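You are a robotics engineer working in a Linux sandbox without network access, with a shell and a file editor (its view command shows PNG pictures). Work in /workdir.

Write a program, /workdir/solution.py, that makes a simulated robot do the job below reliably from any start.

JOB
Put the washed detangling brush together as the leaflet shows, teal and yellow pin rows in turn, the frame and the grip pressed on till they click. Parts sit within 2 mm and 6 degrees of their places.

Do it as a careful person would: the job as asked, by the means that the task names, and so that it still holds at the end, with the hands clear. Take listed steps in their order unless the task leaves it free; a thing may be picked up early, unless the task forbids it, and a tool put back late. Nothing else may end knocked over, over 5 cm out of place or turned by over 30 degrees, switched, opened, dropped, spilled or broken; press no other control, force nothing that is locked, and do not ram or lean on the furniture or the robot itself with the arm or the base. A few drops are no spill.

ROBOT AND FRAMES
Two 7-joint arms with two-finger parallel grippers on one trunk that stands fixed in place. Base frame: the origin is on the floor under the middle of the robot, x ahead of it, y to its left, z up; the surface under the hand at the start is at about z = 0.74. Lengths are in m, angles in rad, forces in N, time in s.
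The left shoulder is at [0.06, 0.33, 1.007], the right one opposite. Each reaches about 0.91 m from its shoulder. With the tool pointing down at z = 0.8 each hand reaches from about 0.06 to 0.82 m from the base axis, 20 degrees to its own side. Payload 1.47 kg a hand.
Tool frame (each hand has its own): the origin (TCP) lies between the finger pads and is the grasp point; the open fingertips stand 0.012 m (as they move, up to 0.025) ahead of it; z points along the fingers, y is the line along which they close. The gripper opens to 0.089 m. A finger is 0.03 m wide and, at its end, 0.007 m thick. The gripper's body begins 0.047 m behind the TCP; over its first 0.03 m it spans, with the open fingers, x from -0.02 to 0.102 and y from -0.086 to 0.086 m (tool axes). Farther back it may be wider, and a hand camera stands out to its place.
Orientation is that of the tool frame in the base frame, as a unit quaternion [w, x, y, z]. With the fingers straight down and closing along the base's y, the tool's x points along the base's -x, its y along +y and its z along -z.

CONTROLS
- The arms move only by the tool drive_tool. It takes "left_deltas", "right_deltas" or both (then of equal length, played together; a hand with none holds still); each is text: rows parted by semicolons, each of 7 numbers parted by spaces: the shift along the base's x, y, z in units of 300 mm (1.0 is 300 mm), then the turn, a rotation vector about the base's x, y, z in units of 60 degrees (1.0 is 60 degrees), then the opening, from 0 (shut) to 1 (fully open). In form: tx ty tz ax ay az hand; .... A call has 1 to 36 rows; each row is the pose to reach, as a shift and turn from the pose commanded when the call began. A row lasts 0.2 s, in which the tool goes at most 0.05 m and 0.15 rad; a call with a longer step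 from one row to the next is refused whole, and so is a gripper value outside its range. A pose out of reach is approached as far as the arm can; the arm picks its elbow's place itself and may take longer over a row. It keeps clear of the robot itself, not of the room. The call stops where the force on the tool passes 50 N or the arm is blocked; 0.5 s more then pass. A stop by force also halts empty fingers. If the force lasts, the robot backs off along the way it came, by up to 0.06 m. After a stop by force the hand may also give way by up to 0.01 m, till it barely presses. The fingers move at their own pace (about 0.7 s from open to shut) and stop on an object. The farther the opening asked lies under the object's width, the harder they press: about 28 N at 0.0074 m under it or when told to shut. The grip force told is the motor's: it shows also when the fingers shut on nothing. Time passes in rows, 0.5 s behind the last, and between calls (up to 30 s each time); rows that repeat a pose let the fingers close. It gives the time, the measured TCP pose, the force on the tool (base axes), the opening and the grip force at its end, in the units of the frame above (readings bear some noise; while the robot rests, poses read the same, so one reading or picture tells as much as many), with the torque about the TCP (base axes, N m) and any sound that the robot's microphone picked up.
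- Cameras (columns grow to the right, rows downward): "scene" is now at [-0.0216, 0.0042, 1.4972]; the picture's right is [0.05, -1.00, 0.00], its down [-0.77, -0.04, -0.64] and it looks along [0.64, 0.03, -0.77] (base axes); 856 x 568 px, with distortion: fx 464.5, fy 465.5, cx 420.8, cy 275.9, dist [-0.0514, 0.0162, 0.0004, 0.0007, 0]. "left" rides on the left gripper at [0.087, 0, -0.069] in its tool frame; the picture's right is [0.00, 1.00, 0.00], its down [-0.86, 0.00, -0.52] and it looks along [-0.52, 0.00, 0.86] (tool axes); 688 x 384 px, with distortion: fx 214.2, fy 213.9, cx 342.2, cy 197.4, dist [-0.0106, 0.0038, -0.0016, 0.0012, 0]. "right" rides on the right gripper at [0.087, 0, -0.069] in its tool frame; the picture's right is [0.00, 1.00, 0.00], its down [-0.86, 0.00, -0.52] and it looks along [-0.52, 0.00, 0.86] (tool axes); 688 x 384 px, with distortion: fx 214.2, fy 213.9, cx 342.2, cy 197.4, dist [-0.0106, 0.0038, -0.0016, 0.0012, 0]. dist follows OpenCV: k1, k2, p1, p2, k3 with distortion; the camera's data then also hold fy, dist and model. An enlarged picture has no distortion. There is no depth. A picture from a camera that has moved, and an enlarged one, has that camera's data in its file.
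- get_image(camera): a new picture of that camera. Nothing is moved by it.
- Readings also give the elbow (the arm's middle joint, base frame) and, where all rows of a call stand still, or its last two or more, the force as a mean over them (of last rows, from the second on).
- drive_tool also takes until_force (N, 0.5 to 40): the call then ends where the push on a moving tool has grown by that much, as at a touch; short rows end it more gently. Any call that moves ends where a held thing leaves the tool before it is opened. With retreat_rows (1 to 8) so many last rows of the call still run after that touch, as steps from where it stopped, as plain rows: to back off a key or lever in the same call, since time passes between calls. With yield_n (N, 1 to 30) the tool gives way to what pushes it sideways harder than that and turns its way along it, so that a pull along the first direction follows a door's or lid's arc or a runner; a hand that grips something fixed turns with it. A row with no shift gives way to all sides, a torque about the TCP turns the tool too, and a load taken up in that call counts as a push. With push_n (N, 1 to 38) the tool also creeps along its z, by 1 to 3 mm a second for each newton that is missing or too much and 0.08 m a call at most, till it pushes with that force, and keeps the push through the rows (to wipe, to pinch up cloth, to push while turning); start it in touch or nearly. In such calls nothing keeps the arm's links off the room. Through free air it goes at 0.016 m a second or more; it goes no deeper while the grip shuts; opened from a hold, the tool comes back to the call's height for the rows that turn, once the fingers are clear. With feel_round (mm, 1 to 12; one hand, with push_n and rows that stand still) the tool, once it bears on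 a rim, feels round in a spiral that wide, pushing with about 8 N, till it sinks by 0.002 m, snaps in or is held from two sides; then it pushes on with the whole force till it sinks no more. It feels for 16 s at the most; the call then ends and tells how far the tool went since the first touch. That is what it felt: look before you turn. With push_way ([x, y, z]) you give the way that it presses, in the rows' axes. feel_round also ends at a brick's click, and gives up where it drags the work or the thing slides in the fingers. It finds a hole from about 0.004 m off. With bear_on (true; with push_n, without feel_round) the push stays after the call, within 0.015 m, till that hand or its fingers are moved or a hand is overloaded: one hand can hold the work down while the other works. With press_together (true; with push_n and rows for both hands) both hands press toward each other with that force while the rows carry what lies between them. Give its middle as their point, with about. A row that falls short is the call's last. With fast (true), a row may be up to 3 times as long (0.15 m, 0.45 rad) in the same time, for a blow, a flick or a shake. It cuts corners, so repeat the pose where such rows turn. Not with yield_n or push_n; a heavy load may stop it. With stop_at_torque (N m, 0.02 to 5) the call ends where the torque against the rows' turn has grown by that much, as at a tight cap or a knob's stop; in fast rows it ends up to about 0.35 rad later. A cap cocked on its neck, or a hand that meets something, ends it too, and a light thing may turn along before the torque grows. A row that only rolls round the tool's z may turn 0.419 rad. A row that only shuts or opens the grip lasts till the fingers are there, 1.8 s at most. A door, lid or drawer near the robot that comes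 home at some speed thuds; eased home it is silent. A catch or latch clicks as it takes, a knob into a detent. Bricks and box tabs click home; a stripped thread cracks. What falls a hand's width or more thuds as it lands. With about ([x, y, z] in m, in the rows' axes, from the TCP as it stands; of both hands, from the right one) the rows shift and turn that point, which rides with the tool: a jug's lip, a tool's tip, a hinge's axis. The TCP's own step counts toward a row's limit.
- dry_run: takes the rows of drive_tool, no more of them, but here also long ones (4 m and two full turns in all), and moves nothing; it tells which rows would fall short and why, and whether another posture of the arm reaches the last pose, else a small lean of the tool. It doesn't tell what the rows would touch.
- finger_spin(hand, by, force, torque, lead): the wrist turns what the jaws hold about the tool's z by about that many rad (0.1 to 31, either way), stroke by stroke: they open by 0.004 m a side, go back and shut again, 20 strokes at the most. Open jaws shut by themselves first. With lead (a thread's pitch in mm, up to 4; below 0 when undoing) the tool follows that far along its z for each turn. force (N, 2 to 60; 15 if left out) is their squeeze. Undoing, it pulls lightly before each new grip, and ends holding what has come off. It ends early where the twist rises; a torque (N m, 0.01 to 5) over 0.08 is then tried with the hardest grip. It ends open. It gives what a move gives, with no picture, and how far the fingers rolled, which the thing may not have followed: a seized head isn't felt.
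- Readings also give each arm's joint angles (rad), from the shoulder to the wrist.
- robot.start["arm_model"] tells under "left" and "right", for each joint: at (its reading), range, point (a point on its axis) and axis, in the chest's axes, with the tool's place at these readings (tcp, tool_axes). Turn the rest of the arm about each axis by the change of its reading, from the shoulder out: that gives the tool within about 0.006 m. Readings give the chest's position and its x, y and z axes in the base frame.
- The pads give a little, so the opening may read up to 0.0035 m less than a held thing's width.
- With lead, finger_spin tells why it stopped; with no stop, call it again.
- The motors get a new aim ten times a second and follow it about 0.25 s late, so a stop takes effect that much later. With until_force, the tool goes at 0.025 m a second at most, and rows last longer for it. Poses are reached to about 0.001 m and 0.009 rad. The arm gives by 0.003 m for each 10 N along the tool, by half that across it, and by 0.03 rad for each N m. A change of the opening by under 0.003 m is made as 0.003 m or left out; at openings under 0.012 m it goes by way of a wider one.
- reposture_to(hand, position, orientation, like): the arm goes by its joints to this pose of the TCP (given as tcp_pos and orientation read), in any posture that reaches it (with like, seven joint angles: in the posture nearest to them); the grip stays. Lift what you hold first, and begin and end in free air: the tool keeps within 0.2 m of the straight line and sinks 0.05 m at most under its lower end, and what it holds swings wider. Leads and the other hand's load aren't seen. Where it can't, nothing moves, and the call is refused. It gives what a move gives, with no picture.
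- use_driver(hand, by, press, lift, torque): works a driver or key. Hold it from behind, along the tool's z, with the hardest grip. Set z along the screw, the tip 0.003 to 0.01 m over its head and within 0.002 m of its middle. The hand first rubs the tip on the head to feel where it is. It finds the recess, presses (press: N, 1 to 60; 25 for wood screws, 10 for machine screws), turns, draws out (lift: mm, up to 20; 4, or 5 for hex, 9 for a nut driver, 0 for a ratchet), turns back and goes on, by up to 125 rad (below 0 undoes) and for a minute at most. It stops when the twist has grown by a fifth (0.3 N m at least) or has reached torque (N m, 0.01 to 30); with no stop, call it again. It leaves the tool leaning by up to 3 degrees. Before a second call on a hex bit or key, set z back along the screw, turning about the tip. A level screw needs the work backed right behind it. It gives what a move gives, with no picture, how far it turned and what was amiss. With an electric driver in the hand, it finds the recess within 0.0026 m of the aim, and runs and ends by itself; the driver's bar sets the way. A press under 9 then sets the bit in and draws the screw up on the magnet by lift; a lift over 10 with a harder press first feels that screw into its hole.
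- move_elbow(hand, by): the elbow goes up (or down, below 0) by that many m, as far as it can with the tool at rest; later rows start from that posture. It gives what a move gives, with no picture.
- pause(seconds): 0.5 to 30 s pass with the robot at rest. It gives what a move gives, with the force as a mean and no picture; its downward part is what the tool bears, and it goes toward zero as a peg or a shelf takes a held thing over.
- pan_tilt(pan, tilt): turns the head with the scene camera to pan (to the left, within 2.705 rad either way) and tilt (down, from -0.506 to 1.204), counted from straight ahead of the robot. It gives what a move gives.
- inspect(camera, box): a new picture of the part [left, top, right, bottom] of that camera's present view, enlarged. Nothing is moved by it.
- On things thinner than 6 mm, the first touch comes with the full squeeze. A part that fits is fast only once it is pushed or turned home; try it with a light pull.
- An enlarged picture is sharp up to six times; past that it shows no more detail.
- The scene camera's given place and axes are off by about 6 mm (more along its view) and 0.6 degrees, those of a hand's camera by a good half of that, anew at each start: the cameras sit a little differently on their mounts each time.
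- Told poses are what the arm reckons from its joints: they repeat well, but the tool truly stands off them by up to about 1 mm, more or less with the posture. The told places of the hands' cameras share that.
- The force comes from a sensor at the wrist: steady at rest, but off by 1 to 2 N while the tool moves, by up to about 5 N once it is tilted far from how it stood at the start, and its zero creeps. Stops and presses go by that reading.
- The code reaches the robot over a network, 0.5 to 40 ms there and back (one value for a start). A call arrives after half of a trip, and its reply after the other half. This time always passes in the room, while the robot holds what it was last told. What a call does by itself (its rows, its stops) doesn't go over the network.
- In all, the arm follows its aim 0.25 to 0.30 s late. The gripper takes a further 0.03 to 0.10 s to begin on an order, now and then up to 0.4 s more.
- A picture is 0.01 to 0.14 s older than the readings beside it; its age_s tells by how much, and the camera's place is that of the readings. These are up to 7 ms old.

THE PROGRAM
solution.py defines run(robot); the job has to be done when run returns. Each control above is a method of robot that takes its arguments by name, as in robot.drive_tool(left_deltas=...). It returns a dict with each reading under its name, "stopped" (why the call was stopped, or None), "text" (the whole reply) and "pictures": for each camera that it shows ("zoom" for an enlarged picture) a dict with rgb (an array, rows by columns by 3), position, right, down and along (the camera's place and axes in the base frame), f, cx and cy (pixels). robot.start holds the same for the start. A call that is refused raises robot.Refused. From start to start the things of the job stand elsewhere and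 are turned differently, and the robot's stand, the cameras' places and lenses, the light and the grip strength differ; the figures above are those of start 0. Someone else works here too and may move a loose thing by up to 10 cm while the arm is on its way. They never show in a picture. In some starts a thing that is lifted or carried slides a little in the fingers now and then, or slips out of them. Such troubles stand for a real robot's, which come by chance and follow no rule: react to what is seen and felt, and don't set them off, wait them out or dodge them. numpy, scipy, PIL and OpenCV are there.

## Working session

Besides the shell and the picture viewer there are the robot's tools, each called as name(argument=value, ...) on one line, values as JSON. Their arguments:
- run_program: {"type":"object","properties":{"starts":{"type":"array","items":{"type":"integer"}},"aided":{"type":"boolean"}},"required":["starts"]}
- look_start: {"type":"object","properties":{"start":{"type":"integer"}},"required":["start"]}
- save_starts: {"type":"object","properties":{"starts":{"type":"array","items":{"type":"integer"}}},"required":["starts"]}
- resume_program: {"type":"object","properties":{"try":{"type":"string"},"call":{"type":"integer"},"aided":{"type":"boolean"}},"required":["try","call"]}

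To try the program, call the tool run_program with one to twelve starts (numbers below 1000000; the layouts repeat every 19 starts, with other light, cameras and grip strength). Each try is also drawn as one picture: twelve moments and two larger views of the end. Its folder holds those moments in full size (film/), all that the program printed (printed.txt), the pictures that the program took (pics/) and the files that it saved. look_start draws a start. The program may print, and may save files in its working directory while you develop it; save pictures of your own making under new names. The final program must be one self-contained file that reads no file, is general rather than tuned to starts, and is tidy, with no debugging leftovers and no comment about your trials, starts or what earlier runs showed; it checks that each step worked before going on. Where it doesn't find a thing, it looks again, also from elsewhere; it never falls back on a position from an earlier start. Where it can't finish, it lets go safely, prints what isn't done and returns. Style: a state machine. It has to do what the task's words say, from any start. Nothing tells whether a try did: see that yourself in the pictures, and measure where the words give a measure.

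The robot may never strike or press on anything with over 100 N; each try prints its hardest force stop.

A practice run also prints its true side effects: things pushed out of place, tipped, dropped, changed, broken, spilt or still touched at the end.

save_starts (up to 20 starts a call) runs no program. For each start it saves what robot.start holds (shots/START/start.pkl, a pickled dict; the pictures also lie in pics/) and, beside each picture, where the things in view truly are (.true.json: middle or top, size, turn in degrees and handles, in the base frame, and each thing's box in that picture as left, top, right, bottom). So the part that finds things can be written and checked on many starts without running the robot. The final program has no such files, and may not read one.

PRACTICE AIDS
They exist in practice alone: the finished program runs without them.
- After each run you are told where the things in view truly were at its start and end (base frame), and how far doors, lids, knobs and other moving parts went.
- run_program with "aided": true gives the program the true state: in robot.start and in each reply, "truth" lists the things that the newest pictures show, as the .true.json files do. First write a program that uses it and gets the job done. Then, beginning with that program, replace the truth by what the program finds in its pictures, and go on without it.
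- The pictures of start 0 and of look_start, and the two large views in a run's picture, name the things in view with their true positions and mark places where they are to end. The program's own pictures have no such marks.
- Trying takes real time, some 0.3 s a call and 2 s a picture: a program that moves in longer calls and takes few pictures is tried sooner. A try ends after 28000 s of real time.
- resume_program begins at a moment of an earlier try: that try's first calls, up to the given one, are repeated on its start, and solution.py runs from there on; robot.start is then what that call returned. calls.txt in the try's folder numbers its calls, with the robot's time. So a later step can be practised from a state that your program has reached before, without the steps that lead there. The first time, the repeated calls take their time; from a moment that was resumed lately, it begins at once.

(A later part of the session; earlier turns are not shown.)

```bash
cd /workdir && cat src/b_vision.py | head -300
```

```text
# ---------------------------------------------------------------- pictures

def disc_kernel(radius):
    size = 2 * max(1, int(round(radius))) + 1
    return cv2.getStructuringElement(cv2.MORPH_ELLIPSE, (size, size))


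def camera_pose(picture):
    u, _, v = np.linalg.svd(np.array([picture["right"], picture["down"], picture["along"]]).T)
    pose = shift(*picture["position"])
    pose[:3, :3] = u @ v
    return pose


def box_around(picture, pose, points):
    """The part of a camera's view that holds the points."""
    local = apply(inverse(pose), points)
    u = local[:, :2] / np.maximum(local[:, 2:], 0.02) * picture["f"] + [picture["cx"], picture["cy"]]
    size = np.array(picture["rgb"].shape[1::-1])
    low = np.clip(u.min(0) - 2, 0, size - 40)
    high = np.clip(u.max(0) + 2, low + 40, size)
    return [int(v) for v in (*low, *high)]


GREY = (0.0, 0.11, -0.1)


def is_neutral(tones):
    """Tones are the logarithms of green, of red over green and of blue over green."""
    return (np.abs(tones - GREY)[..., 1:] < 0.2).all(-1)


def grown(strong, weak):
    """A colour's mask with the paler parts that touch it, as under glare."""
    _, labels = cv2.connectedComponents((strong | weak).view(np.uint8))
    return np.isin(labels, np.unique(labels[strong]))


class View:
    """An enlarged picture, with zoom pixels to the mm. Things in it are pairs of a shape and its pose."""

    def __init__(self, picture, correction=np.eye(4), fingers=()):
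        self.told = camera_pose(picture)
        self.pose = self.told @ correction
        self.to_camera = inverse(self.pose)
        self.f, self.centre = picture["f"], np.array([picture["cx"], picture["cy"]])
        self.fingers = list(fingers)
        self.image = cv2.GaussianBlur(picture["rgb"].astype(np.float32), (0, 0), 0.8)
        self.size = np.array(self.image.shape[1::-1])
        red, green, blue = np.log(self.image + 4).transpose(2, 0, 1)
        red, blue, lit = red - green, blue - green, self.image.max(2) > 22
        self.tones = np.stack([green, red, blue], -1)
        neutral = is_neutral(self.tones) & (green > np.median(green))
        _, grey_red, grey_blue = self.grey = np.median(self.tones[neutral], 0) if neutral.mean() > 0.02 else GREY
        self.zoom = self.scale(self.point(self.size / 2, BOARD)) * MM
        stride = max(4, int(2.2 * self.zoom))
        coarse = np.clip(self.tones[::stride, ::stride] * 60 + 128, 0, 255).astype(np.uint8)
        self.around = (cv2.resize(cv2.medianBlur(coarse, 21), tuple(self.size)) - 128.0) / 60
        pale_yellow = blue < np.minimum(2.2 * self.around[..., 2], -0.4) - 0.2
        self.masks = {"purple": grown(lit & (blue > 0.2) & (red > 0.15), (blue > grey_blue + 0.13) & (red > grey_red)),
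                      "teal": grown(lit & (red < -0.3) & (blue > -0.5), lit & (red < grey_red - 0.25)),
                      "yellow": grown(lit & (blue < -1.05), lit & pale_yellow),
                      "grey": is_neutral(self.tones) & (green > 4.0)}
        self.gates = {name: cv2.dilate(mask.astype(np.float32), disc_kernel(2)) for name, mask in self.masks.items()}

    def project(self, local):
        return local[..., :2] / np.maximum(local[..., 2:], 0.01) * self.f + self.centre

    def pixels(self, points):
        return self.project(apply(self.to_camera, points))

    def point(self, pixel, z):
        ray = self.pose[:3, :3] @ np.r_[(pixel - self.centre) / self.f, 1]
        return self.pose[:3, 3] + ray * (z - self.pose[2, 3]) / min(ray[2], -0.05)

    def moved_along_sight(self, point, rise):
        """The shift that changes a point's height but not its place in the picture."""
        return shift(*self.point(self.pixels(point), point[2] + rise) - point)

    def scale(self, point):
        """Pixels to the metre at a point."""
        return self.f / max(apply(self.to_camera, point)[2], 0.03)

    def paint(self, things, origin=(0, 0), size=None):
        """The outlines of things, as a mask of the picture or of a window in it."""
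        canvas = np.zeros(tuple((self.size if size is None else size)[::-1]), np.uint8)
        for shape, pose in things:
            local = self.to_camera @ pose
            for lump in shape.lumps:
                u = np.clip(self.project(apply(local, lump)) - origin, -9000, 9000)
                cv2.fillConvexPoly(canvas, cv2.convexHull((u * 16).astype(np.int32)), 1, shift=4)
        return canvas.view(bool)

    def outline(self, things):
        """The pixels of things, and those within a millimetre of them."""
        return cv2.dilate(self.paint(things).view(np.uint8), disc_kernel(self.zoom)).view(bool)

    def hidden(self, local, things):
        """Which of the points (camera frame) lie behind one of the things."""
        result = np.zeros(len(local), bool)
        nearer = local * (1 - 0.4 * MM / length(local, axis=1))[:, None]
        for shape, pose in things:
            a, b, c = apply(self.to_camera @ pose, shape.triangles).transpose(1, 0, 2)
            normal = np.cross(b - a, c - a)
            offset = (normal * a).sum(1)
            a, b, c, normal, offset = (v[offset < 0] for v in (a, b, c, normal, offset))
            behind = nearer @ normal.T < offset
            for p, q in ((a, b), (b, c), (c, a)):
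                behind &= nearer @ np.cross(p, q).T <= 0
            result |= behind.any(1)
        return result

    def shows(self, shape, pose):
        """Whether most of a thing is in the picture and not behind the fingers."""
        local = apply(self.to_camera @ pose, shape.skin)
        u = self.project(local)
        return np.mean((u > 0).all(1) & (u < self.size).all(1) & ~self.hidden(local, self.fingers)) > 0.7

    def edge_points(self, shape, pose, others):
        """The numbers of those edge points of a shape that the picture should show."""
        to_camera = self.to_camera @ pose
        local = apply(to_camera, shape.points)
        first, second = (((n @ to_camera[:3, :3].T) * unit(local)).sum(1) < -0.02 for n in shape.normals)
        u = self.project(local)
        inside = (u > 4).all(1) & (u < self.size - 5).all(1)
        shown = np.flatnonzero(inside & ((first != second) | (first & second & shape.sharp)))
        return shown[~self.hidden(local[shown], [(shape, pose), *others, *self.fingers])]

    def steps_across(self, u, normals, span, colour):
        """Places and strengths of the changes in colour along short lines through the pixels u."""
        across, along = np.arange(-span - 2.0, span + 3), np.arange(-2.0, 3)
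        line = u[:, None] + across[None, :, None] * normals[:, None]
        grid = line[:, :, None] + along[:, None] * (normals @ [[0, 1], [-1, 0]])[:, None, None]
        grid = grid.reshape(len(u), -1, 2).astype(np.float32)
        colours = cv2.remap(self.image, grid, None, cv2.INTER_LINEAR, borderMode=cv2.BORDER_REPLICATE)
        colours = colours.reshape(len(u), len(across), len(along), 3).mean(2)
        slope = length(colours[:, 2:] - colours[:, :-2], axis=2)
        before, here, after = slope[:, :-2], slope[:, 1:-1], slope[:, 2:]
        peak = (here > before) & (here >= after)
        places = across[2:-2] + peak * 0.5 * (before - after) / np.minimum(before - 2 * here + after, -1e-6)
        noise = 3 * np.percentile(slope, 25) + 0.5
        strength = peak * np.maximum(here - noise, 0)
        strength = strength / (strength + noise)
        if colour:
            strength *= cv2.remap(self.gates[colour], line[:, 2:-2].astype(np.float32), None, cv2.INTER_LINEAR)
        return places, strength

    def evidence(self, kind, pose, others, width):
        """What the picture shows within about so many mm of a part's edges, if enough of them are in view.

        For each edge point: how it moves with the part, and the steps in colour near it; and the width in pixels.
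        """
        shape, to_camera = kind.shape, self.to_camera @ pose
        shown = self.edge_points(shape, pose, others)
        if len(shown) < 25:
            return None
        local = apply(to_camera, shape.points[shown])
        u = self.project(local)
        ahead = self.project(local + 1e-4 * shape.directions[shown] @ to_camera[:3, :3].T)
        normals = unit(ahead - u) @ [[0, 1], [-1, 0]]
        sigma = max(0.7, width * MM * self.scale(kind.middle(pose)))
        pull = np.c_[normals * self.f, -(normals * (u - self.centre)).sum(1)] / local[:, 2:] @ to_camera[:3, :3]
        jacobian = np.c_[pull, np.cross(shape.points[shown] - shape.middle, pull)]
        return jacobian, *self.steps_across(u, normals, int(3 * sigma) + 4, kind.colour), sigma


class Sighting:
    """A part fitted to views. support: the share of its edges found; cover: of its outline in its colour."""

    def __init__(self, views, kind, pose, support=0.0, cover=0.0):
        self.views, self.kind, self.pose, self.support, self.cover = views, kind, pose, support, cover

    @property
    def score(self):
        return self.support * self.cover

    @property
    def likely(self):
        return self.good or (self.kind.colour is not None and self.support > 0.25 and self.cover > 0.75)

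    @property
    def good(self):
        return self.support > {PAD: 0.5, FRAME: 0.58}.get(self.kind, 0.45) and self.cover > 0.5


class Slack:
    """How far a part may be from a guess: in mm along and across an axis, in degrees about it and off it."""

    def __init__(self, along, across, about, off, axis=UP):
        self.along, self.across, self.about, self.off, self.axis = along, across, about, off, axis

    def spread(self, pose):
        """The same, for the part's own three shifts and three turns."""
        share = (self.axis @ pose[:3, :3]) ** 2
        return np.r_[MM * (self.along * share + self.across * (1 - share)),
                     DEG * (self.about * share + self.off * (1 - share))]


def fit(views, kind, guess, slack, others=(), blur=2.0, start=np.zeros(6)):
    """Fits a part's edges to a view or to several. others may hide it; blur: how far (mm) they are sought at first."""
    views, spread, to_middle = np.atleast_1d(views), slack.spread(guess), shift(*kind.shape.middle)
    offset, found = start, []
    pose = guess @ to_middle @ motion(offset) @ inverse(to_middle)
    for width in [w for w in (4, 3, 2, 1.4, 1.0, 0.7, 0.5, 0.35, 0.25, 0.18) if w <= blur]:
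        evidence = [view.evidence(kind, pose, others, width) for view in views]
        if None in evidence:
            return Sighting(views, kind, guess)
        step = np.zeros(6)
        for _ in range(10):
            matrix, vector, found = np.diag(spread ** -2), -offset / spread ** 2, []
            for jacobian, places, strength, sigma in evidence:
                weights = strength * np.exp(-0.5 * ((places - (jacobian @ step)[:, None]) / sigma) ** 2)
                total = weights.sum(1)
                aims = (weights * places).sum(1) / np.maximum(total, 1e-9)
                trust = total / (total + 0.15) / sigma ** 2 * min(1.0, 12 / width / len(total))
                matrix, vector = matrix + jacobian.T @ (jacobian * trust[:, None]), vector + jacobian.T @ (trust * aims)
                found.append(np.minimum(total / 0.3, 1).mean())
            step = np.linalg.solve(matrix, vector)
        offset = offset + step
        pose = guess @ to_middle @ motion(offset) @ inverse(to_middle)
    cover = np.mean([colour_cover(view, kind, pose, others) for view in views])
    return Sighting(views, kind, pose, np.mean(found), cover)


def colour_cover(view, kind, pose, others):
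    """The share of what should show of a part that has its colour."""
    if kind is PAD:
        return 1.0
    to_camera = view.to_camera @ pose
    local = apply(to_camera, kind.shape.skin)
    facing = -((kind.shape.skin_normals @ to_camera[:3, :3].T) * unit(local)).sum(1)
    u = view.project(local).round().astype(int)
    shown = np.flatnonzero((facing > 0.1) & (u >= 0).all(1) & (u < view.size).all(1))
    shown = shown[~view.hidden(local[shown], [(kind.shape, pose), *others, *view.fingers])]
    if len(shown) < 10:
        return 0.0
    return np.average(view.gates[kind.colour or "grey"][u[shown, 1], u[shown, 0]], weights=facing[shown])


def best_of(sightings):
    return max(sightings, key=lambda s: s.score)


def measure(view, kind, guess, slack, others=()):
    """The best of several fits that start from different sides of the guess."""
    spread = slack.spread(guess)
    loose = np.flatnonzero(spread > np.repeat([1.6 * MM, 3.5 * DEG], 3))
    starts = [np.zeros(6)] + [k * spread * np.eye(6)[i] for i in loose for k in (-1, 1)]
    best = best_of([fit(view, kind, guess, slack, others, 0.7)]
                   + [fit(view, kind, guess, slack, others, 2.0, start) for start in starts])
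    for repeat in kind.repeats:
        other = best_of(fit(view, kind, best.pose @ shift(*k * repeat), slack, others, 1.0) for k in (-1, 1))
        best = other if other.score > best.score + 0.02 else best
    return best


# ---------------------------------------------------------------- finding parts

def blobs(view, mask, join):
    """The separate patches of a mask, as arrays of pixels."""
    joined = cv2.dilate(mask.astype(np.uint8), disc_kernel(join))
    count, labels = cv2.connectedComponents(joined)
    patches = [np.argwhere(mask & (labels == i))[:, ::-1] for i in range(1, count)]
    return [patch for patch in patches if len(patch) > 5]


def covered(view, kind, known):
    """The pixels that tell nothing of a loose part: where fingers or upper parts hide it, or have its colour."""
    upper = [thing for thing in known if thing[0] not in (BACK.shape, PAD.shape)]
    alike = [thing for thing in upper if any(k.shape is thing[0] and k.colour == kind.colour for k in SMALL)]
    return view.outline(alike + view.fingers) | (view.outline(upper) & ~view.masks[kind.colour])


class Patch:
    """A patch of a part's colour, to be matched with the part's outline. carried: things on the part, in its frame."""

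    def __init__(self, view, kind, pixels, blocked, carried):
        self.view, self.kind, self.carried = view, kind, carried
        self.support = TABLE if kind is BACK else BOARD
        self.place = view.point(pixels.mean(0), self.support + kind.height / 2)
        extent = length(kind.shape.size) * view.scale(self.place)
        self.plausible = 0.3 * extent < length(np.ptp(pixels, axis=0)) < 1.6 * extent
        self.low = low = np.maximum(pixels.mean(0) - 0.8 * extent, 0).astype(int)
        self.high = high = np.minimum(pixels.mean(0) + 0.8 * extent, view.size).astype(int)
        mask = np.zeros(blocked.shape, bool)
        mask[pixels[:, 1], pixels[:, 0]] = True
        window = np.s_[low[1]:high[1], low[0]:high[0]]
        self.mask, self.free, self.spread = mask[window], ~blocked[window], pixels.var(0).sum()

    def match(self, attitude, yaw, any_level):
        """How well the outline of the part turned like this can be laid over the patch, and the pose for that."""
        view, kind, size = self.view, self.kind, self.high - self.low
        pose, overlap = kind.resting(attitude, yaw, self.place[:2], self.support), 0.0
        for _ in range(3 if any_level else 2):
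            drawn = view.paint([(kind.shape, pose)], self.low, size) & self.free
            if self.carried:
                drawn &= ~view.paint([(shape, pose @ on) for shape, on in self.carried], self.low, size)
            m = cv2.moments(drawn.view(np.uint8), True)
```

```bash
cd /workdir && cat src/b_vision.py | tail -n +301
```

```text
            if m["m00"] < 5:
                break
            overlap = np.count_nonzero(drawn & self.mask) / np.count_nonzero(drawn | self.mask)
            middle = kind.middle(pose)
            seen_at = self.low + np.array([m["m10"], m["m01"]]) / m["m00"]
            way = view.point(view.pixels(self.place), middle[2]) - view.point(seen_at, middle[2])
            if any_level:
                too_large = np.sqrt((m["mu20"] + m["mu02"]) / m["m00"] / self.spread)
                way += (middle + way - view.pose[:3, 3]) * np.clip(too_large - 1, -0.15, 0.15)
            pose = shift(*way) @ pose
        return overlap, yaw, pose

    def poses(self, attitudes, any_level=False):
        """The poses that match best, the best first; none where the patch is nothing like the part."""
        options = []
        for attitude in attitudes:
            rough = [self.match(attitude, yaw * DEG, any_level) for yaw in range(0, 360, 12)]
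            _, yaw, _ = max(rough, key=lambda m: m[0])
            fine = [self.match(attitude, yaw + more * DEG, any_level) for more in range(-6, 7, 2)]
            options.append(max(fine, key=lambda m: m[0]))
        options.sort(key=lambda m: -m[0])
        return [pose for overlap, _, pose in options if options[0][0] > 0.4 and overlap > 0.8 * options[0][0]]


class Plan:
    """A view redrawn as seen from straight above; rows run along x, columns along y."""

    def __init__(self, view, low, high, z, cell):
        self.low, self.cell = np.array(low), cell
        x, y = np.meshgrid(*(np.arange(a, b, cell) for a, b in zip(low, high)), indexing="ij")
        self.places = np.stack([x, y], -1)
        self.grid = view.pixels(np.stack([x, y, np.full_like(x, z)], -1)).astype(np.float32)
        self.tones = cv2.remap(view.tones, self.grid, None, cv2.INTER_LINEAR, borderMode=cv2.BORDER_REPLICATE)
        self.seen = self.of(~view.paint(view.fingers))

    def of(self, mask):
        return cv2.remap(mask.view(np.uint8), self.grid, None, cv2.INTER_NEAREST).view(bool)

    def cells(self, places):
        index = np.round((np.asarray(places)[..., :2] - self.low) / self.cell).astype(int)
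        index = np.clip(index, 0, np.array(self.seen.shape) - 1)
        return index[..., 0], index[..., 1]

    def matches(self, features, template, apart):
        """The three best places (score, xy, yaw) of a template, a function of the part's own x and y in mm."""
        reach = int(0.07 / self.cell)
        x, y = np.mgrid[-reach:reach + 1, -reach:reach + 1] * self.cell / MM
        best, yaws = np.full(self.seen.shape, -1.0), np.zeros(self.seen.shape)
        for yaw in np.arange(0, 180, 4) * DEG:
            kernel = template(x * np.cos(yaw) + y * np.sin(yaw), y * np.cos(yaw) - x * np.sin(yaw)).astype(np.float32)
            kernel = np.where(kernel > 0, kernel / kernel[kernel > 0].sum(), kernel / -kernel[kernel < 0].sum())
            for feature in features:
                score = cv2.filter2D((feature * self.seen).astype(np.float32), -1, kernel)
                yaws[score > best] = yaw
                best = np.maximum(best, score)
        found = []
        for _ in range(3):
            i = np.unravel_index(best.argmax(), best.shape)
            found.append((best[i], self.places[i], yaws[i]))
            best[length(self.places - self.places[i], axis=-1) < apart] = -1
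        return found


def pad_template(x, y):
    slot = (np.abs(x - SLOT_PITCH * np.round(x / SLOT_PITCH)) < 3.1) & (np.abs(x) < 45) & (np.abs(y) < 21.5)
    return ((np.abs(x) < 49) & (np.abs(y) < 24)) - 2.0 * slot


def frame_template(x, y):
    outside, inside = np.maximum(np.abs(x) - 56, np.abs(y) - 30), np.maximum(np.abs(x) - 46, np.abs(y) - 19)
    return 2.0 * ((outside < 0) & (inside > 0)) - ((outside < 8) & (inside > -8))


def pattern_guesses(view, kind, low, high, cell, apart):
    """Poses of the pad, by its stripes, or of the frame, a grey ring on wood or on the lighter table."""
    support = BOARD if kind is PAD else BOARD + 7 * MM
    plan = Plan(view, low, high, support + kind.height, cell)
    light = plan.tones[..., 0]
    neutral = is_neutral(plan.tones)
    if kind is PAD:
        stripes = np.clip((light - cv2.GaussianBlur(light, (0, 0), 5 * MM / cell)) / 0.3, -0.5, 0.5)
        found = plan.matches([stripes], pad_template, apart)
    else:
        darker = cv2.morphologyEx(light, cv2.MORPH_CLOSE, disc_kernel(14 * MM / cell)) - light > 0.18
        blue = cv2.GaussianBlur(plan.tones[..., 2], (0, 0), 1)
        bluer = (blue > view.grey[2] + 0.025) & (light > 4)
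        found = plan.matches([neutral, neutral & darker, neutral & bluer], frame_template, apart)
    return [(score, [kind.resting(np.eye(4), yaw, xy, support)]) for score, xy, yaw in found if score > 0.1]


def variants(view, kind, pose):
    """Other poses that a view may take for this one: turned over, at another level, or resting on an edge."""
    poses = [pose, kind.rolled(pose, 180)] if kind is GRIP and lean(pose) > 45 * DEG else [pose]
    rises = (-6, 6) if kind is BACK else () if kind in ROWS else (-8, 10)
    levels = [view.moved_along_sight(kind.middle(pose), rise * MM) for rise in rises]
    poses += [level @ p for p in poses for level in levels]
    if not kind.colour:
        for tilt in ((9, 0), (-9, 0), (0, 8), (0, -8)):
            poses.append(pose @ shift(z=kind.height) @ turn(*np.multiply(tilt, DEG)) @ shift(z=-kind.height))
    return poses


def leaning(view, kind, pose):
    """Poses of a flat part that lies higher up and askew, where a view shows it about like this one."""
    tilts = [(0, 0), (20, 0), (-20, 0), (0, 16), (0, -16)]
    return [view.moved_along_sight(kind.middle(pose), rise * MM) @ pose @ shift(z=kind.height)
            @ turn(*np.multiply(tilt, DEG)) @ shift(z=-kind.height) for rise in (0, 12, 24) for tilt in tilts]


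def spots(view, kind, known, low, high, cell):
    """Places between low and high where a view may show a part of this kind, the likeliest first."""
    if kind.colour:
        _, red, blue = view.tones.transpose(2, 0, 1)
        _, red_around, blue_around = view.around.transpose(2, 0, 1)
        diluted = {"teal": (red < np.minimum(red_around - 0.22, 0.03)) & (blue > -0.6),
                   "yellow": blue < np.minimum(blue_around - 0.25, -0.7), "purple": False}[kind.colour]
        mask = (view.masks[kind.colour] | diluted) & (view.image.max(2) > 22) & ~covered(view, kind, known)
        rated = []
        for patch in blobs(view, mask, 2):
            place = view.point(patch.mean(0), BOARD + kind.height / 2)
            outline = np.array([view.point(u, place[2])[:2] for u in cv2.convexHull(patch.astype(np.int32))[:, 0]])
            extent = max(cv2.minAreaRect(outline.astype(np.float32))[1]) / length(kind.shape.size)
            if 0.3 < extent < 1.8:
                rated.append((abs(np.log(extent)) + 2 * max(0, -kind.side * place[1]), place))
        places = [place for _, place in sorted(rated, key=lambda r: r[0])]
    else:
        places = [poses[0][:3, 3] for _, poses in pattern_guesses(view, kind, low, high, cell, 0.05)]
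    return [p for p in places if (p[:2] > low).all() and (p[:2] < high).all()]


def patches(view, kind, known, carried=()):
    """The patches of a part's colour that are about its size."""
    blocked = covered(view, kind, known)
    join = view.zoom * (4 if kind is BACK else 2.5)
    found = [Patch(view, kind, pixels, blocked, carried) for pixels in blobs(view, view.masks[kind.colour] & ~blocked, join)]
    return [patch for patch in found if patch.plausible]


def detect(view, kind, near, known=(), carried=(), fallen=False):
    """All parts of a kind that a hand's view shows at rest. fallen: whether a flat one may lie askew on something."""
    if kind.colour:
        attitudes = [np.eye(4)] + [turn(x=np.pi / 2)] * (kind in SMALL)
        guesses = [patch.poses(attitudes) for patch in patches(view, kind, known, carried)]
    else:
        guesses = [poses for _, poses in pattern_guesses(view, kind, near[:2] - 0.12, near[:2] + 0.12, 1.25 * MM, 0.008)]
    sightings = []
    for poses in filter(None, guesses):
        others = [*known, *[(shape, poses[0] @ on) for shape, on in carried]]
        level = [variant for pose in poses for variant in variants(view, kind, pose)]
        height = 0.3 if kind in ROWS else 3
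        rough = best_of(fit(view, kind, pose, Slack(height / 2, 8, 6, 1), others) for pose in level)
        best = measure(view, kind, rough.pose, Slack(height, 5, 3, 2), others)
        if fallen and not kind.colour and best.score < 0.7:
            rough = best_of(fit(view, kind, pose, Slack(6, 6, 8, 8), others, 3.0) for pose in leaning(view, kind, poses[0]))
            askew = measure(view, kind, rough.pose, Slack(3, 3, 3, 4), others)
            best = askew if askew.score > best.score + 0.06 else best
        sightings.append(best)
    sightings = [s for s in sightings if s.likely and (kind.colour or view.shows(kind.shape, s.pose))]
    sightings.sort(key=lambda s: -s.score)
    return sightings if kind in ROWS else sightings[:1]


def triangulate(view, second, kind, pose, known):
    """The pose, moved along the first view's line of sight to where the second view has the part's colour."""
    rises = np.arange(TABLE, TABLE + 0.06, 1 * MM) - kind.middle(pose)[2]
    poses = [view.moved_along_sight(kind.middle(pose), rise) @ pose for rise in rises]
    coloured = np.where(covered(second, kind, known), 0.3, second.masks[kind.colour]).astype(np.float32)
    u = np.array([second.pixels(apply(p, kind.shape.points[::5])) for p in poses], np.float32)
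    return poses[cv2.remap(cv2.GaussianBlur(coloured, (0, 0), 3), u, None, cv2.INTER_LINEAR).mean(1).argmax()]


def examine(views, kind, near, known):
    """The small coloured part nearest to a place, however it lies, from two views."""
    attitudes = [turn(y=slope) @ turn(x=roll) for slope in np.arange(-72, 91, 18) * DEG
                 for roll in np.linspace(0, np.pi, 1 + 2 * round(5 * np.cos(slope)))]
    guesses = []
    for view, second in (views, views[::-1]):
        for patch in sorted(patches(view, kind, known), key=lambda patch: length((patch.place - near)[:2]))[:1]:
            guesses += [triangulate(view, second, kind, pose, known) for pose in patch.poses(attitudes, True)[:16]]
    if not guesses:
        return []
    rough = best_of(fit(views, kind, pose, Slack(3, 3, 10, 10), known, 3.0) for pose in guesses)
    poses = [kind.rolled(rough.pose, roll) for roll in ((0, 90, 180, 270) if kind is GRIP else (0,))]
    best = best_of(measure(views, kind, pose, Slack(1.5, 1.5, 5, 6), known) for pose in poses)
    return [best] if best.likely else []


def clutter(views, kind, pose, known):
    """Points on what lies round a part: the boards and, where two views agree on them, their rails and other rows."""
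    def wood(view):
        return (view.tones[..., 2] < view.grey[2] - 0.22) & (view.tones[..., 1] > 0)

    def edges(view):
        slope = length(np.gradient(cv2.GaussianBlur(view.tones[..., 0], (0, 0), 0.5 * view.zoom)), axis=0)
        return wood(view) & (slope * view.zoom > 0.05)

    def rows(view):
        return view.masks["teal"] | view.masks["yellow"]

    def shown(mask_of, heights):
        across = np.arange(-0.06, 0.06, 2 * MM)
        points = np.stack(np.meshgrid(across, across, heights), -1).reshape(len(across), -1, 3)
        points += [*kind.middle(pose)[:2], 0]
        agreed = np.ones(points.shape[:2], bool)
        for view in views:
            mask = mask_of(view) & ~view.outline([(kind.shape, pose), *known, *view.fingers])
            u = view.pixels(points).astype(np.float32)
            agreed &= cv2.remap(mask.view(np.uint8), u, None, cv2.INTER_NEAREST).view(bool)
        return points[agreed]

    board = shown(wood, BOARD) - 2.5 * MM * UP
    if len(views) == 1:
        return board
    return np.vstack([board, shown(edges, BOARD + 7 * MM), shown(rows, np.arange(TABLE + 3 * MM, BOARD + 0.031, 3 * MM))])


class Survey:
    """What the head camera shows of the table: where parts may lie, free places, and how far back it is clear."""

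    LOW, HIGH, CELL = (0.15, -0.6), (1.0, 0.85), 2 * MM

    def __init__(self, view):
        self.view = view
        self.plan = plan = Plan(view, self.LOW, self.HIGH, TABLE, self.CELL)
        light = cv2.GaussianBlur(plan.tones[..., 0], (0, 0), 1)
        marks = cv2.morphologyEx(light, cv2.MORPH_BLACKHAT, disc_kernel(4)) > 0.11
        neutral = is_neutral(cv2.GaussianBlur(plan.tones, (0, 0), 1)) & plan.seen
        bare = neutral & ~marks & (light > np.median(light[neutral]) - 0.8)
        self.clearance = cv2.distanceTransform(np.pad(bare, 1).view(np.uint8), cv2.DIST_L2, 5)[1:-1, 1:-1] * self.CELL
        wood = (plan.tones[..., 2] < np.median(plan.tones[..., 2][neutral]) - 0.25) & (plan.tones[..., 1] > 0)
        count, labels = cv2.connectedComponents(cv2.morphologyEx(wood.view(np.uint8), cv2.MORPH_OPEN, disc_kernel(5)))
        patches = [plan.places[labels == i].astype(np.float32) for i in range(1, count)]
        boards = [p for p in patches if all(0.2 < side < 0.4 for side in cv2.minAreaRect(p)[1])]
        self.far = max((board[:, 0].max() for board in boards), default=0.85)

    def overreach(self, points):
        """How far any of the points reaches behind the parts boards, where the leaflet leans."""
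        return max(0.0, (points[:, 0] - self.far - 0.2 * np.maximum(points[:, 2] - TABLE, 0)).max())

    def spots(self, kind, known):
        return spots(self.view, kind, known, self.LOW, (self.far + 0.03, self.HIGH[1]), self.CELL)

    def free_place(self, wish, offsets, room, avoid=()):
        """The place nearest the wish with bare table round each offset, clear of the points to avoid."""
        places = self.plan.places[::4, ::4].reshape(-1, 2)
        clear = np.min([self.clearance[self.plan.cells(places + offset)] for offset in offsets], axis=0)
        for point in avoid:
            clear = np.minimum(clear, length(places - point[:2], axis=1) - 0.04)
        return places[np.argmin(length(places - wish, axis=1) + 20 * np.maximum(room - clear, 0))]
```

```bash
cd /workdir && cat src/c_hand.py
```

```text
# ---------------------------------------------------------------- hands

OPEN = 0.089
TRAVEL = TABLE + 0.11
REACH = 0.70
ELBOW_LIMIT = -0.48         # an elbow farther to the right than this is tucked in, away from the wall
FINGER_WIDTH = 0.03
FINGER_STEP = 8 * MM        # this far from its tip a finger gets too thick to go between two rows
BODY = np.array([(-0.02, 0.086, -0.047), (-0.02, -0.086, -0.047), (0.02, 0.086, -0.047), (0.02, -0.086, -0.047),
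                 (0.105, 0.035, -0.047), (0.105, -0.035, -0.047), (0.11, 0.035, -0.09), (0.11, -0.035, -0.09),
                 (-0.045, 0.045, -0.15), (-0.045, -0.045, -0.15)])
HEAD = np.array(list(product((-0.07, 0.08), (-0.042, 0.042), (0, 0.03))))      # a box round the brush's head


class Trouble(Exception):
    """A move or a look did not go as it should."""


class OutOfReach(Trouble):
    """A move fell short."""


def tool_yaw(pose):
    """A tool's turn about the vertical; at 0 its camera is on the robot's side."""
    _, _, z, w = Rotation.from_matrix((pose @ DOWN)[:3, :3]).as_quat()
    return 2 * np.arctan2(z, w)


def raised(pose, by):
    return shift(z=by) @ pose


class Hand:
    """One arm with its gripper and its camera."""

    def __init__(self, robot, sign):
        self.robot, self.sign = robot, sign
        self.side = "left" if sign == LEFT else "right"
        self.shoulder = np.array([0.06, 0.33 * self.sign, 1.007])
        self.home = shift(0.52, 0.43 * self.sign, 1.07) @ HALF_TURN @ DOWN
        self.clicked = False
        self.read(robot.start)
        self.aim, self.opening = self.pose, OPEN
        self.lens = robot.get_image(camera=self.side)["pictures"][self.side]
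        self.mount = inverse(self.pose) @ camera_pose(self.lens)
        self.correction = np.eye(4)

    def read(self, reply):
        w, x, y, z = reply[self.side + "_orientation"]
        self.pose = shift(*reply[self.side + "_tcp_pos"])
        self.pose[:3, :3] = Rotation.from_quat([x, y, z, w]).as_matrix()
        self.elbow = reply[self.side + "_elbow"]
        self.gap = reply[self.side + "_finger_gap"]
        self.roll = reply[self.side + "_joint angles"][6]
        self.clicked |= any(word in str(reply.get("heard")) for word in ("snap", "click"))

    def wrist(self, pose):
        """Where the wrist is, seen from the shoulder."""
        return apply(pose, (0, 0, -0.247)) - self.shoulder

    def bearing(self, pose):
        x, y, _ = self.wrist(pose)
        return np.arctan2(y, x)

    def twist(self, pose):
        """About how far a pose turns the last joint from the middle of its range."""
        return wrap(tool_yaw(pose) - self.bearing(pose) - np.pi)

    def strain(self, pose):
        """Grows from 0 as a pose nears the end of the arm's reach, the trunk, or the end of the last joint's range."""
        x, y, _ = wrist = self.wrist(pose)
        cramped = max(0.0, 0.24 - x) + max(0.0, -self.sign * y - 0.42)
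        return (max(0.0, length(wrist) - REACH) / 0.005 + cramped / 0.02
                + max(0.0, abs(self.twist(pose)) - 2.3) ** 2 / 0.1)

    def path(self, target, step):
        """Poses from the last aim to the target, turning the way round that the last joint allows."""
        start = self.aim
        yaw = wrap(tool_yaw(target) - tool_yaw(start))
        if abs(yaw) > 0.5:
            now = self.sign * self.roll + wrap(self.twist(start) - self.sign * self.roll)
            wanted = self.twist(target) - now + self.bearing(target) - self.bearing(start)
            yaw = wanted + wrap(yaw - wanted)
        way, rest = (target - start)[:3, 3], six_of(inverse(turn(z=yaw) @ start) @ target)[3:]
        count = int(max(length(way) / step, (abs(yaw) + length(rest)) / 0.14)) + 1
        return [shift(*start[:3, 3] + way * k) @ turn(z=yaw * k) @ shift(*-start[:3, 3]) @ start @ turn(*rest * k)
                for k in np.arange(1, count + 1) / count]

    def drive(self, poses, **options):
        """Plays the poses; tells why they were stopped, if they were."""
        while poses:
            rows = []
            for pose in poses[:36]:
                rotation = six_of(pose @ inverse(self.aim))[3:]
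                if rows and length(rotation) > 2.9:
                    break
                rows.append([*(pose - self.aim)[:3, 3] / 0.3, *rotation / (60 * DEG), self.opening / OPEN])
            text = ";".join(" ".join("%.6f" % value for value in row) for row in rows)
            reply = self.robot.drive_tool(**{self.side + "_deltas": text}, **options)
            self.read(reply)
            self.aim, poses = poses[len(rows) - 1], poses[len(rows):]
            if reply["stopped"]:
                self.aim = self.pose
                return reply["stopped"]
        return None

    def error(self, target):
        return apart(self.pose, target)

    def move(self, target, step=0.04):
        """Goes through free air. What stays off the target shows how far the arm's own aim is from ours."""
        for _ in range(3):
            stop = self.drive(self.path(target, step))
            if stop and not (self.opening and "left the tool" in stop):
                raise Trouble(stop)
            if self.error(target) < 1.5 * MM:
                self.aim = target @ motion(0.25 * six_of(inverse(target) @ self.pose))
                return
            self.aim = self.pose
        if self.error(target) > 3 * MM:
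            raise OutOfReach("the %s hand does not get there" % self.side)

    def travel(self, target):
        """Goes to the target by a way that passes above everything on the table."""
        if self.elbow[1] < ELBOW_LIMIT:
            self.read(self.robot.move_elbow(hand=self.side, by=0.2))
            self.aim = self.pose
        here, there = self.aim[2, 3], target[2, 3]
        if length((target - self.aim)[:2, 3]) > 0.025 or abs(wrap(tool_yaw(target) - tool_yaw(self.aim))) > 0.35:
            if here < TRAVEL - 0.01:
                self.move(raised(self.aim, TRAVEL - here), 0.02)
            if there < TRAVEL - 0.01:
                self.move(raised(target, TRAVEL - there))
        self.move(target, 0.04 if there > TRAVEL - 0.01 else 0.02)

    @property
    def parked(self):
        return self.error(self.home) < 0.02

    def park(self):
        if not self.parked:
            self.travel(self.home)

    def feel(self, target, force, step=1.5 * MM):
        """Goes to the target until it meets something with that force; tells whether it did."""
        return bool(self.drive(self.path(target, step), until_force=force))

    def set_opening(self, opening):
        if opening != self.opening:
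            self.opening = opening
            self.drive([self.aim])

    def viewing(self, point, distance, yaw, pitch=0.0):
        """A pose with the camera looking at a point; yaw and pitch count from the way out from the shoulder."""
        outward = np.arctan2(*(point - self.shoulder)[1::-1])
        tool = turn(z=outward) @ turn(y=-pitch) @ turn(z=yaw) @ DOWN
        return shift(*point - apply(tool @ self.mount, (0, 0, distance))) @ tool

    def fingers(self):
        return fingers_shape(self.gap), self.pose

    def fingertips(self):
        """Points all over the ends of both fingers."""
        return apply(self.pose, [(x, k * (self.gap / 2 + y), tip_reach(self.gap)) for k in (-1, 1)
                                 for x in np.linspace(-0.014, 0.014, 10) for y in (1.5 * MM, 5.5 * MM)])

    def look(self, points):
        """An enlarged view of the points."""
        box = box_around(self.lens, self.pose @ self.mount @ self.correction, points)
        picture = self.robot.inspect(camera=self.side, box=box)["pictures"]["zoom"]
        return View(picture, self.correction, [self.fingers()])

    def calibrate(self, back):
        """Finds how the camera truly sits, from views of the brush back on the table; returns the back's pose."""
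        views = []
        for yaw, distance in product((90, 180, 270), (0.21, 0.145)):
            self.travel(self.viewing(back[:3, 3], distance, yaw * DEG))
            whole = distance > 0.2
            view = self.look(BACK.corners(back, 0.02) if whole else apply(back, HEAD))
            found = detect(view, BACK, back[:3, 3]) if whole else []
            sighting = best_of(found + [measure(view, BACK, back, Slack(4, 6, 2, 1.5))])
            if sighting.good:
                back = sighting.pose
                views.append((view.told, view.to_camera @ back))

        def back_at(x):
            return shift(x[6], x[7], TABLE) @ turn(z=x[8])

        def errors(x):
            return np.array([six_of(inverse(back_at(x)) @ told @ motion(x[:6]) @ seen) / MM
                             * (1, 1, 1 if seen[2, 3] < 0.17 else 0.2, 0.02, 0.02, 0.05) for told, seen in views])

        start = np.r_[six_of(self.correction), back[:2, 3], heading(back)]
        while len(views) >= 5:
            x = least_squares(lambda x: np.r_[errors(x).ravel(), x[:6] * 30], start, loss="soft_l1", f_scale=0.5, x_scale=0.01).x
            misfits = np.abs(errors(x)).max(1)
            if misfits.max() < 1.3:
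                self.correction = motion(x[:6])
                return back_at(x)
            views.pop(misfits.argmax())
        return None


class Grasp:
    """A way to take a part from above.

    attitude: how the part lies under the tool; yaw: the tool's, from the part's length; pitch: the tool's lean;
    aside: how far the fingers are off their usual place; bite: how far down from the part's top they reach.
    """

    def __init__(self, kind, attitude, yaw, pitch=0.0, aside=0.0, bite=None):
        by_ends, bite = abs(np.sin(yaw)) > 0.5, bite or kind.bite
        frame = turn(z=-yaw) @ attitude @ shift(*-kind.shape.middle)
        if by_ends:
            along = aside - (frame[0, 2] * (kind.height / 2 + 6 * MM) if kind in ROWS else 0)
        else:
            along = aside + kind.grasp_x * (np.cos(yaw) if kind is BACK else 1)
        x, _, z = apply(frame, kind.shape.points).T
        top = z[abs(x - along) < FINGER_WIDTH / 2].max(initial=z.min())
        level = max(top - bite, z.min() - 0.5 * MM) + FINGER_WIDTH / 2 * abs(np.sin(pitch))
        to_tips = inverse(shift(along, 0, level) @ DOWN @ turn(y=pitch)) @ frame
        x, y, z = apply(to_tips, kind.shape.points).T
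        inside = np.minimum(FINGER_WIDTH / 2 - abs(x), -z)
        y, inside = (y[inside > 0], inside[inside > 0]) if inside.max() > 0 else np.zeros((2, 1))

        self.pitch, self.aside, self.bite, self.width = pitch, aside, top - level, np.ptp(y)
        self.held = shift(0, -(y.min() + y.max()) / 2, tip_reach(self.width)) @ to_tips     # the part, from the tool
        self.hold = min(inside[abs(y - side) < 0.5 * MM].max() for side in (y.min(), y.max()))    # within the pads' rims
        self.rooms = np.array([14 if kind is BACK else 9, 4, 1.5]) * MM
        self.room = self.rooms[0]       # how far the fingers stand off each side as they come down
        self.upright = lean(attitude) < 1 * DEG and not by_ends and aside == 0 and bite == kind.bite
        flat = abs(attitude[2, 1]) > 0.96 or (kind is GRIP and attitude[2, 2] < -0.96)
        self.passable = by_ends and flat and pitch == aside == 0 and self.held[0, 2] < 0.5
        on_edge = not by_ends and abs(attitude[2, 1]) < 0.1 and lean(attitude) > 35 * DEG
        self.laid = turn(x=30 * DEG * on_edge) @ attitude       # how to set it down, so that it comes to lie flat

    @property
    def opening(self):
        return min(self.width + 2 * self.room, OPEN)

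    def fills(self, gap):
        """Whether fingers that stop at this gap hold the part, and nothing else."""
        least = max(min(0.75 * self.width, self.width - 3.5 * MM), 1 * MM)
        return least < gap < max(1.08 * self.width, self.width + 1.3 * MM)

    def tool(self, part):
        return part @ inverse(self.held)

    def in_the_way(self, part, points, margin=0.0):
        """The tool's y of those points that the fingers meet, higher than the margin, as they come down and shut."""
        x, y, z = apply(inverse(self.tool(part)), points).T
        height = tip_reach(self.width) - z
        outer = self.opening / 2 + np.where(height > FINGER_STEP, 16 * MM, 8 * MM)
        return y[(height > margin) & (abs(x) < FINGER_WIDTH / 2 + 1 * MM) & (abs(y) > self.width / 2) & (abs(y) < outer)]

    def fit_in(self, part, points):
        """Chooses how wide to open the fingers among the points; tells how cramped that is."""
        costs = {}
        for self.room in self.rooms:
            costs[self.room] = 2 * MM / self.room + np.sqrt(len(self.in_the_way(part, points)))
        self.room = min(costs, key=costs.get)
        return costs[self.room]


def nearest_rest(pose, up=UP):
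    """The attitude, rolled by whole quarter turns, that is nearest to a part's."""
    _, y, z = up @ pose[:3, :3]
    return turn(x=round(np.arctan2(y, z) / (np.pi / 2)) * np.pi / 2)


def grasps(kind, pose):
    """The ways to take a part that lies like this. A small one may be taken wherever it offers a hold."""
    rest, as_it_lies, (x, y, z) = nearest_rest(pose), inverse(levelled(pose)) @ pose, pose[2, :3]
    ways, options = [], []
    if kind not in SMALL or lean(as_it_lies @ inverse(rest)) < 22 * DEG:
        ways += [(rest, 0)]
        options += [Grasp(kind, rest, yaw, pitch * DEG) for yaw in (0, np.pi) for pitch in range(-24, 25, 6)]
    if kind in SMALL:
        ways += [(as_it_lies, 90)] + [(turn(y=np.arctan2(-x, z)), 0)] * int(abs(y) < 0.65 and z < 0.98)
        options += [Grasp(kind, attitude, (yaw + flip) * DEG, pitch * DEG, aside * MM, bite * MM)
                    for attitude, yaw in ways for flip in (0, 180) for pitch in (0, -12, 12, -24, 24)
                    for aside in (sorted(range(-36, 45, 4), key=abs) if kind in ROWS else (0,))
                    for bite in ((10, 30) if yaw else (10, 6))]
    return [grasp for grasp in options if grasp.hold > 3.5 * MM and grasp.width > 4 * MM]
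```

```bash
cd /workdir && head -300 src/d_job.py
```

```text
# ---------------------------------------------------------------- the job

SITE = (0.38, 0.0)
SPARE_PLACES = {LEFT: (0.40, 0.28), RIGHT: (0.40, -0.17)}
PAD_SEAT = shift(z=8 * MM)
HOVER = 0.045
NEAR = 0.03
TRIES = 20
PUSHES = (30, 40, 40, None)     # the forces to try for a click; the last is the arm's own limit


class Step:
    """A part and its seat, given in the frame of the back."""

    def __init__(self, kind, seat, words):
        self.kind, self.seat, self.words = kind, seat, words
        self.base = PAD if kind in ROWS else BACK
        self.tries = self.pushes = 0
        self.misses = []                        # tool poses at which the fingers did not get the part
        self.placed = False                     # whether the seat may hold its part already
        self.loose = kind in (FRAME, GRIP)      # till it has clicked


def leaflet():
    def row(kind, slot):
        seat = shift((slot - 4) * SLOT_PITCH * MM, 0, 11 * MM) @ turn(z=np.pi / 2)
        return Step(kind, seat, "%s in slot %d" % (kind.name, slot))

    return [Step(BACK, np.eye(4), "brush back laid out"), Step(PAD, PAD_SEAT, "pad in the back"),
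            *[row(TEAL_ROW, slot) for slot in (1, 3, 5, 7)], *[row(YELLOW_ROW, slot) for slot in (2, 4, 6)],
            Step(FRAME, shift(z=15 * MM), "frame pressed on"),
            Step(GRIP, shift(RECESS_X * MM, 0, 8 * MM), "grip pressed in")]


def square(middle, reach):
    return middle + [(x, y, 0) for x in (-reach, reach) for y in (-reach, reach)]


def nearest_twin(kind, pose, model):
    """Of a symmetrical part's two equal poses, the one that is turned most like the model."""
    return pose @ HALF_TURN if kind is not BACK and pose[:3, 0] @ model[:3, 0] < 0 else pose


def offset_from(kind, pose, seat):
    """A part's shift and turn from its seat."""
    return six_of(inverse(seat) @ nearest_twin(kind, pose, seat))


def sits_at(kind, pose, seat):
    offset = offset_from(kind, pose, seat)
    play = 8 * DEG if kind in ROWS else 5 * DEG
    return length(offset[:2]) < 2 * MM and abs(offset[2]) < 3 * MM and length(offset[3:]) < play


class Job:
    """The state machine. Each state is a method that returns the next one."""

    def __init__(self, robot):
        self.robot = robot
        self.hands = {sign: Hand(robot, sign) for sign in (LEFT, RIGHT)}
        self.hand = self.hands[LEFT]
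        self.todo, self.done = leaflet(), []
        self.survey = None
        self.site = None        # where the back is laid
        self.brush = None       # the back's pose
        self.part = None        # the pose of the part of this step, while it lies somewhere
        self.grasp = None       # how the working hand holds it, while it does
        self.exact = False      # whether it has been measured from two sides
        self.obstacles = np.empty((0, 3))       # points near it that are in the fingers' way
        self.way = None                         # the shift that would get it clear of them
        self.leads = {step.kind: [] for step in self.todo}      # places to look for each kind
        self.spares = {step.kind: [] for step in self.todo}     # poses of further parts that were seen

    def run(self):
        state = self.find
        while state:
            try:
                state = state()
            except (Trouble, self.robot.Refused):
                state = self.retry(self.recover)
        self.leave()

    def retry(self, state):
        """The state to go on with after a setback, as long as this step has tries left."""
        self.step.tries += 1
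        return state if self.step.tries < TRIES else None

    def leave(self):
        """Lays down what is held, clears the hands away and tells what is left to do."""
        actions = [self.put_aside, self.release] if self.grasp else []
        for action in actions + [self.hand.park, self.other_hand.park]:
            with suppress(Trouble, self.robot.Refused):
                action()
        missing = [step.words + " (no click heard)" for step in self.done if step.loose] + [step.words for step in self.todo]
        if missing:
            print("Not done: " + "; ".join(missing))

    # ---- what is known

    @property
    def step(self):
        return self.todo[0]

    @property
    def kind(self):
        return self.step.kind

    @property
    def other_hand(self):
        return self.hands[-self.hand.sign]

    def carried(self):
        """What is on the back so far, in its frame."""
        return [(step.kind.shape, step.seat) for step in self.done + self.todo if step.placed]

    def assembly(self, without=None):
        """The brush as far as it is built."""
        return [(step.kind.shape, self.brush @ step.seat) for step in self.done if step is not without]

    def in_hand(self):
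        return [(self.kind.shape, self.hand.pose @ self.grasp.held)] if self.grasp else []

    def known(self, kind):
        """The things that are not to be taken for a loose part of this kind."""
        return self.in_hand() + ([] if kind is BACK else self.assembly())

    def use(self, hand):
        self.hand = hand
        self.other_hand.park()

    def awkwardness(self, hand, tool):
        body = apply(tool, BODY)
        return hand.strain(tool) + (self.survey.overreach(body) + max(0.0, TABLE + 0.045 - body[:, 2].min())) / 0.01

    def spare_place(self, side):
        """Bare table on one side of the brush, for laying a part down or passing it on."""
        brush = [apply(self.brush, (x, 0, 0)) for x in np.arange(-0.05, 0.17, 0.03)]
        return self.survey.free_place(SPARE_PLACES[side], [(0, 0)], 0.07, brush)

    # ---- looking

    def take_survey(self):
        for hand in self.hands.values():
            hand.park()
        self.robot.pan_tilt(pan=0.2, tilt=0.88)
        self.survey = Survey(View(self.robot.inspect(camera="scene", box=[80, 60, 776, 520])["pictures"]["zoom"]))
        if self.site is None:
            xy = self.survey.free_place(SITE, [(0, y) for y in (-0.04, 0.05, 0.15)], 0.07)
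            self.site = shift(*xy, TABLE) @ turn(z=np.pi / 2)

    def places_to_search(self, kind):
        """Where the part was last seen, where the head camera sees its like, and then the whole table."""
        leads = self.leads[kind]
        last = leads[0] if leads else np.array([0.5, 0.2 * kind.side, BOARD])
        grid = [np.array([x, y, BOARD]) for x in (0.36, 0.54, 0.72) for y in np.arange(-0.4, 0.65, 0.2)]
        while leads:
            yield leads.pop(0)
        self.take_survey()
        for place in self.survey.spots(kind, self.known(kind))[:5] + sorted(grid, key=lambda p: length(p - last)):
            leads.append(place)
            while leads:
                yield leads.pop(0)

    def go_to_see(self, kind, place, distance=0.22, yaws=(180, 135, 225, 90, 270, 50, 310)):
        """Brings a hand's camera over a place; tells whether that could be done."""
        hands = [self.hand] if self.grasp else [self.hands[kind.side], self.hands[-kind.side]]
        options = [(hand, hand.viewing(place, distance, yaw * DEG, pitch * DEG), order + pitch / 15)
                   for order, hand in zip((0, 4), hands) for pitch in (0, 12, 24, 36) for yaw in yaws]
        hand, tool, _ = min(options, key=lambda o: self.awkwardness(*o[:2]) + o[2])
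        if self.awkwardness(hand, tool) > 6:
            return False
        self.use(hand)
        if not self.grasp:
            hand.opening = OPEN
        try:
            hand.travel(tool)
        except OutOfReach:
            pass
        return True

    def search(self, kind):
        """The sightings of a kind at the first place that has any."""
        visited = []
        for place in self.places_to_search(kind):
            if any(length((place - p)[:2]) < 0.04 for p in visited) or not self.go_to_see(kind, place):
                continue
            visited.append(place)
            if self.done and kind is not BACK and length(place - BACK.middle(self.brush)) < 0.13:
                self.measure_brush(self.hand.look(BACK.corners(self.brush, 0.01)), BACK, [])
            view = self.hand.look(square(place, 0.15))
            found = spots(view, kind, self.known(kind), place[:2] - 0.2, place[:2] + 0.2, 1.5 * MM)
            for spot in sorted(found[:4 if kind.colour else 1], key=lambda p: length(p - place))[:2]:
                self.exact = kind in SMALL and (self.step.tries > 0 or len(visited) > 1)
                reach = 0.6 * length(kind.shape.size) + 0.015
                sightings = self.sight_twice(kind, spot) if self.exact else self.sight(kind, square(spot, reach))
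                if sightings:
                    return sightings
                if kind.colour and len(visited) < 30:
                    self.leads[kind].append(spot)
        return []

    def loose(self, sightings):
        """The sightings without those of rows that are in their slots."""
        return [s for s in sightings if not any(step.kind is s.kind and sits_at(s.kind, s.pose, self.brush @ step.seat)
                                                for step in self.done if step.kind in ROWS)]

    def sight(self, kind, points):
        """The loose parts of a kind in a view of the points, the nearest to their middle first."""
        view, middle = self.hand.look(points), np.mean(points, 0)
        sightings = detect(view, kind, middle, self.known(kind), self.carried() if kind is BACK else (), self.step.tries > 0)
        return sorted(self.loose(sightings), key=lambda s: length(kind.middle(s.pose) - middle))

    def sight_twice(self, kind, place):
        """The loose part at a place, however it lies, from two sides."""
        views = []
        for yaws in ((130, 105, 80, 150), (230, 255, 280, 210)):
            if not self.go_to_see(kind, place, 0.17, yaws):
                return []
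            views.append(self.hand.look(square(place, 0.6 * length(kind.shape.size) + 0.025)))
        return self.loose(examine(views, kind, place, self.known(kind)))

    def measure_brush(self, view, base, others):
        """Brings the brush's pose up to date from its back or its pad; tells whether it is there."""
        step = next(step for step in self.done if step.kind is base)
        guess = levelled(shift(z=TABLE - self.brush[2, 3]) @ self.brush) @ step.seat
        sighting = measure(view, base, guess, Slack(1, 2.5, 2, 0.4), self.assembly(without=step) + others)
        if sighting.good:
            self.brush = sighting.pose @ inverse(step.seat)
        return sighting.good

    def is_seated(self, view, step):
        """Whether a view shows a step's part in its seat. Rows stand too close to tell by edges, so their colour counts."""
        seat = self.brush @ step.seat
        others = self.assembly(without=step) + [(self.kind.shape, self.brush @ self.step.seat)] * (step is not self.step)
        if step.kind in ROWS:
            return fit(view, step.kind, seat, Slack(1, 0.6, 1, 1.5), others, 1.0).cover > 0.85
        sighting = measure(view, step.kind, seat, Slack(2, 1.6, 3, 3), others)
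        return sighting.good and sits_at(step.kind, sighting.pose, seat)

    # ---- handling

    def holds(self):
        return self.grasp.fills(self.hand.gap)

    def surroundings(self):
        """Points on the things next to this step's part."""
        points = np.vstack([self.obstacles, *[apply(pose, shape.points) for shape, pose in self.assembly()]])
        return points[length(points - self.kind.middle(self.part), axis=1) < 0.07]

    def choose_grasp(self):
        """The hand and the grasp that suit the part as it lies."""
        points = self.surroundings()

        def grasp_cost(grasp):
            missed = sum(apart(pose, grasp.tool(self.part)) < 6 * MM for pose in self.step.misses)
            return (grasp.fit_in(self.part, points) + abs(grasp.pitch) / (8 * DEG) + abs(grasp.aside) / (12 * MM)
                    + max(0, 4 - grasp.hold / (2 * MM)) + 3 * missed - 6 * grasp.upright - 2 * grasp.passable)

        def arm_cost(hand, grasp):
            tool = grasp.tool(self.part)
            hover = tool @ shift(z=-HOVER)
            return (max(self.awkwardness(hand, tool), self.awkwardness(hand, hover)) + 0.1 * abs(hand.twist(tool))
                    + (1.5 + 2.5 * grasp.upright) * (hand.sign != self.kind.side) + 0.7 * (hand.error(hover) > NEAR))

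        least, best = np.inf, None
        for cost, grasp in sorted(((grasp_cost(g), g) for g in grasps(self.kind, self.part)), key=lambda o: o[0]):
            for hand in self.hands.values():
                total = cost + arm_cost(hand, grasp) if cost < least else np.inf
                if total < least:
                    least, best = total, (hand, grasp)
        if best is None:
            raise Trouble("the part offers no hold")
        return best

    def clearing(self, grasp):
        """How far from a grasp the fingertips are still clear above the part and what is next to it."""
        tool = grasp.tool(self.part)
        tops = [self.kind.corners(self.part)] + [apply(pose, shape.vertices) for shape, pose in self.assembly()]
        x, y, z = apply(inverse(tool), np.vstack(tops)).T
        near = (abs(x) < 0.06) & (abs(y) < grasp.opening / 2 + 0.016)
        return max(grasp.bite, tip_reach(grasp.width) - z[near].min(initial=1)) + 6 * MM

    def descend(self, tool, step):
        """Brings the open fingers down. Where they meet something, it notes that and draws them back."""
        hand = self.hand
        if not hand.feel(tool, 6, step) or hand.error(tool) < 2.5 * MM:
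            return True
        self.obstacles = np.vstack([self.obstacles, hand.fingertips()])
        hand.move(hand.aim @ shift(z=-0.035), 0.012)
        return False

    def seat(self):
        """Where the held part belongs, turned the way that suits the arm."""
        seat = levelled(self.brush @ self.step.seat)
        seat[2, 3] = TABLE + self.step.seat[2, 3]
        return min((seat, seat @ HALF_TURN), key=lambda s: abs(self.hand.twist(self.grasp.tool(s))))

    def reach_over(self, top):
```

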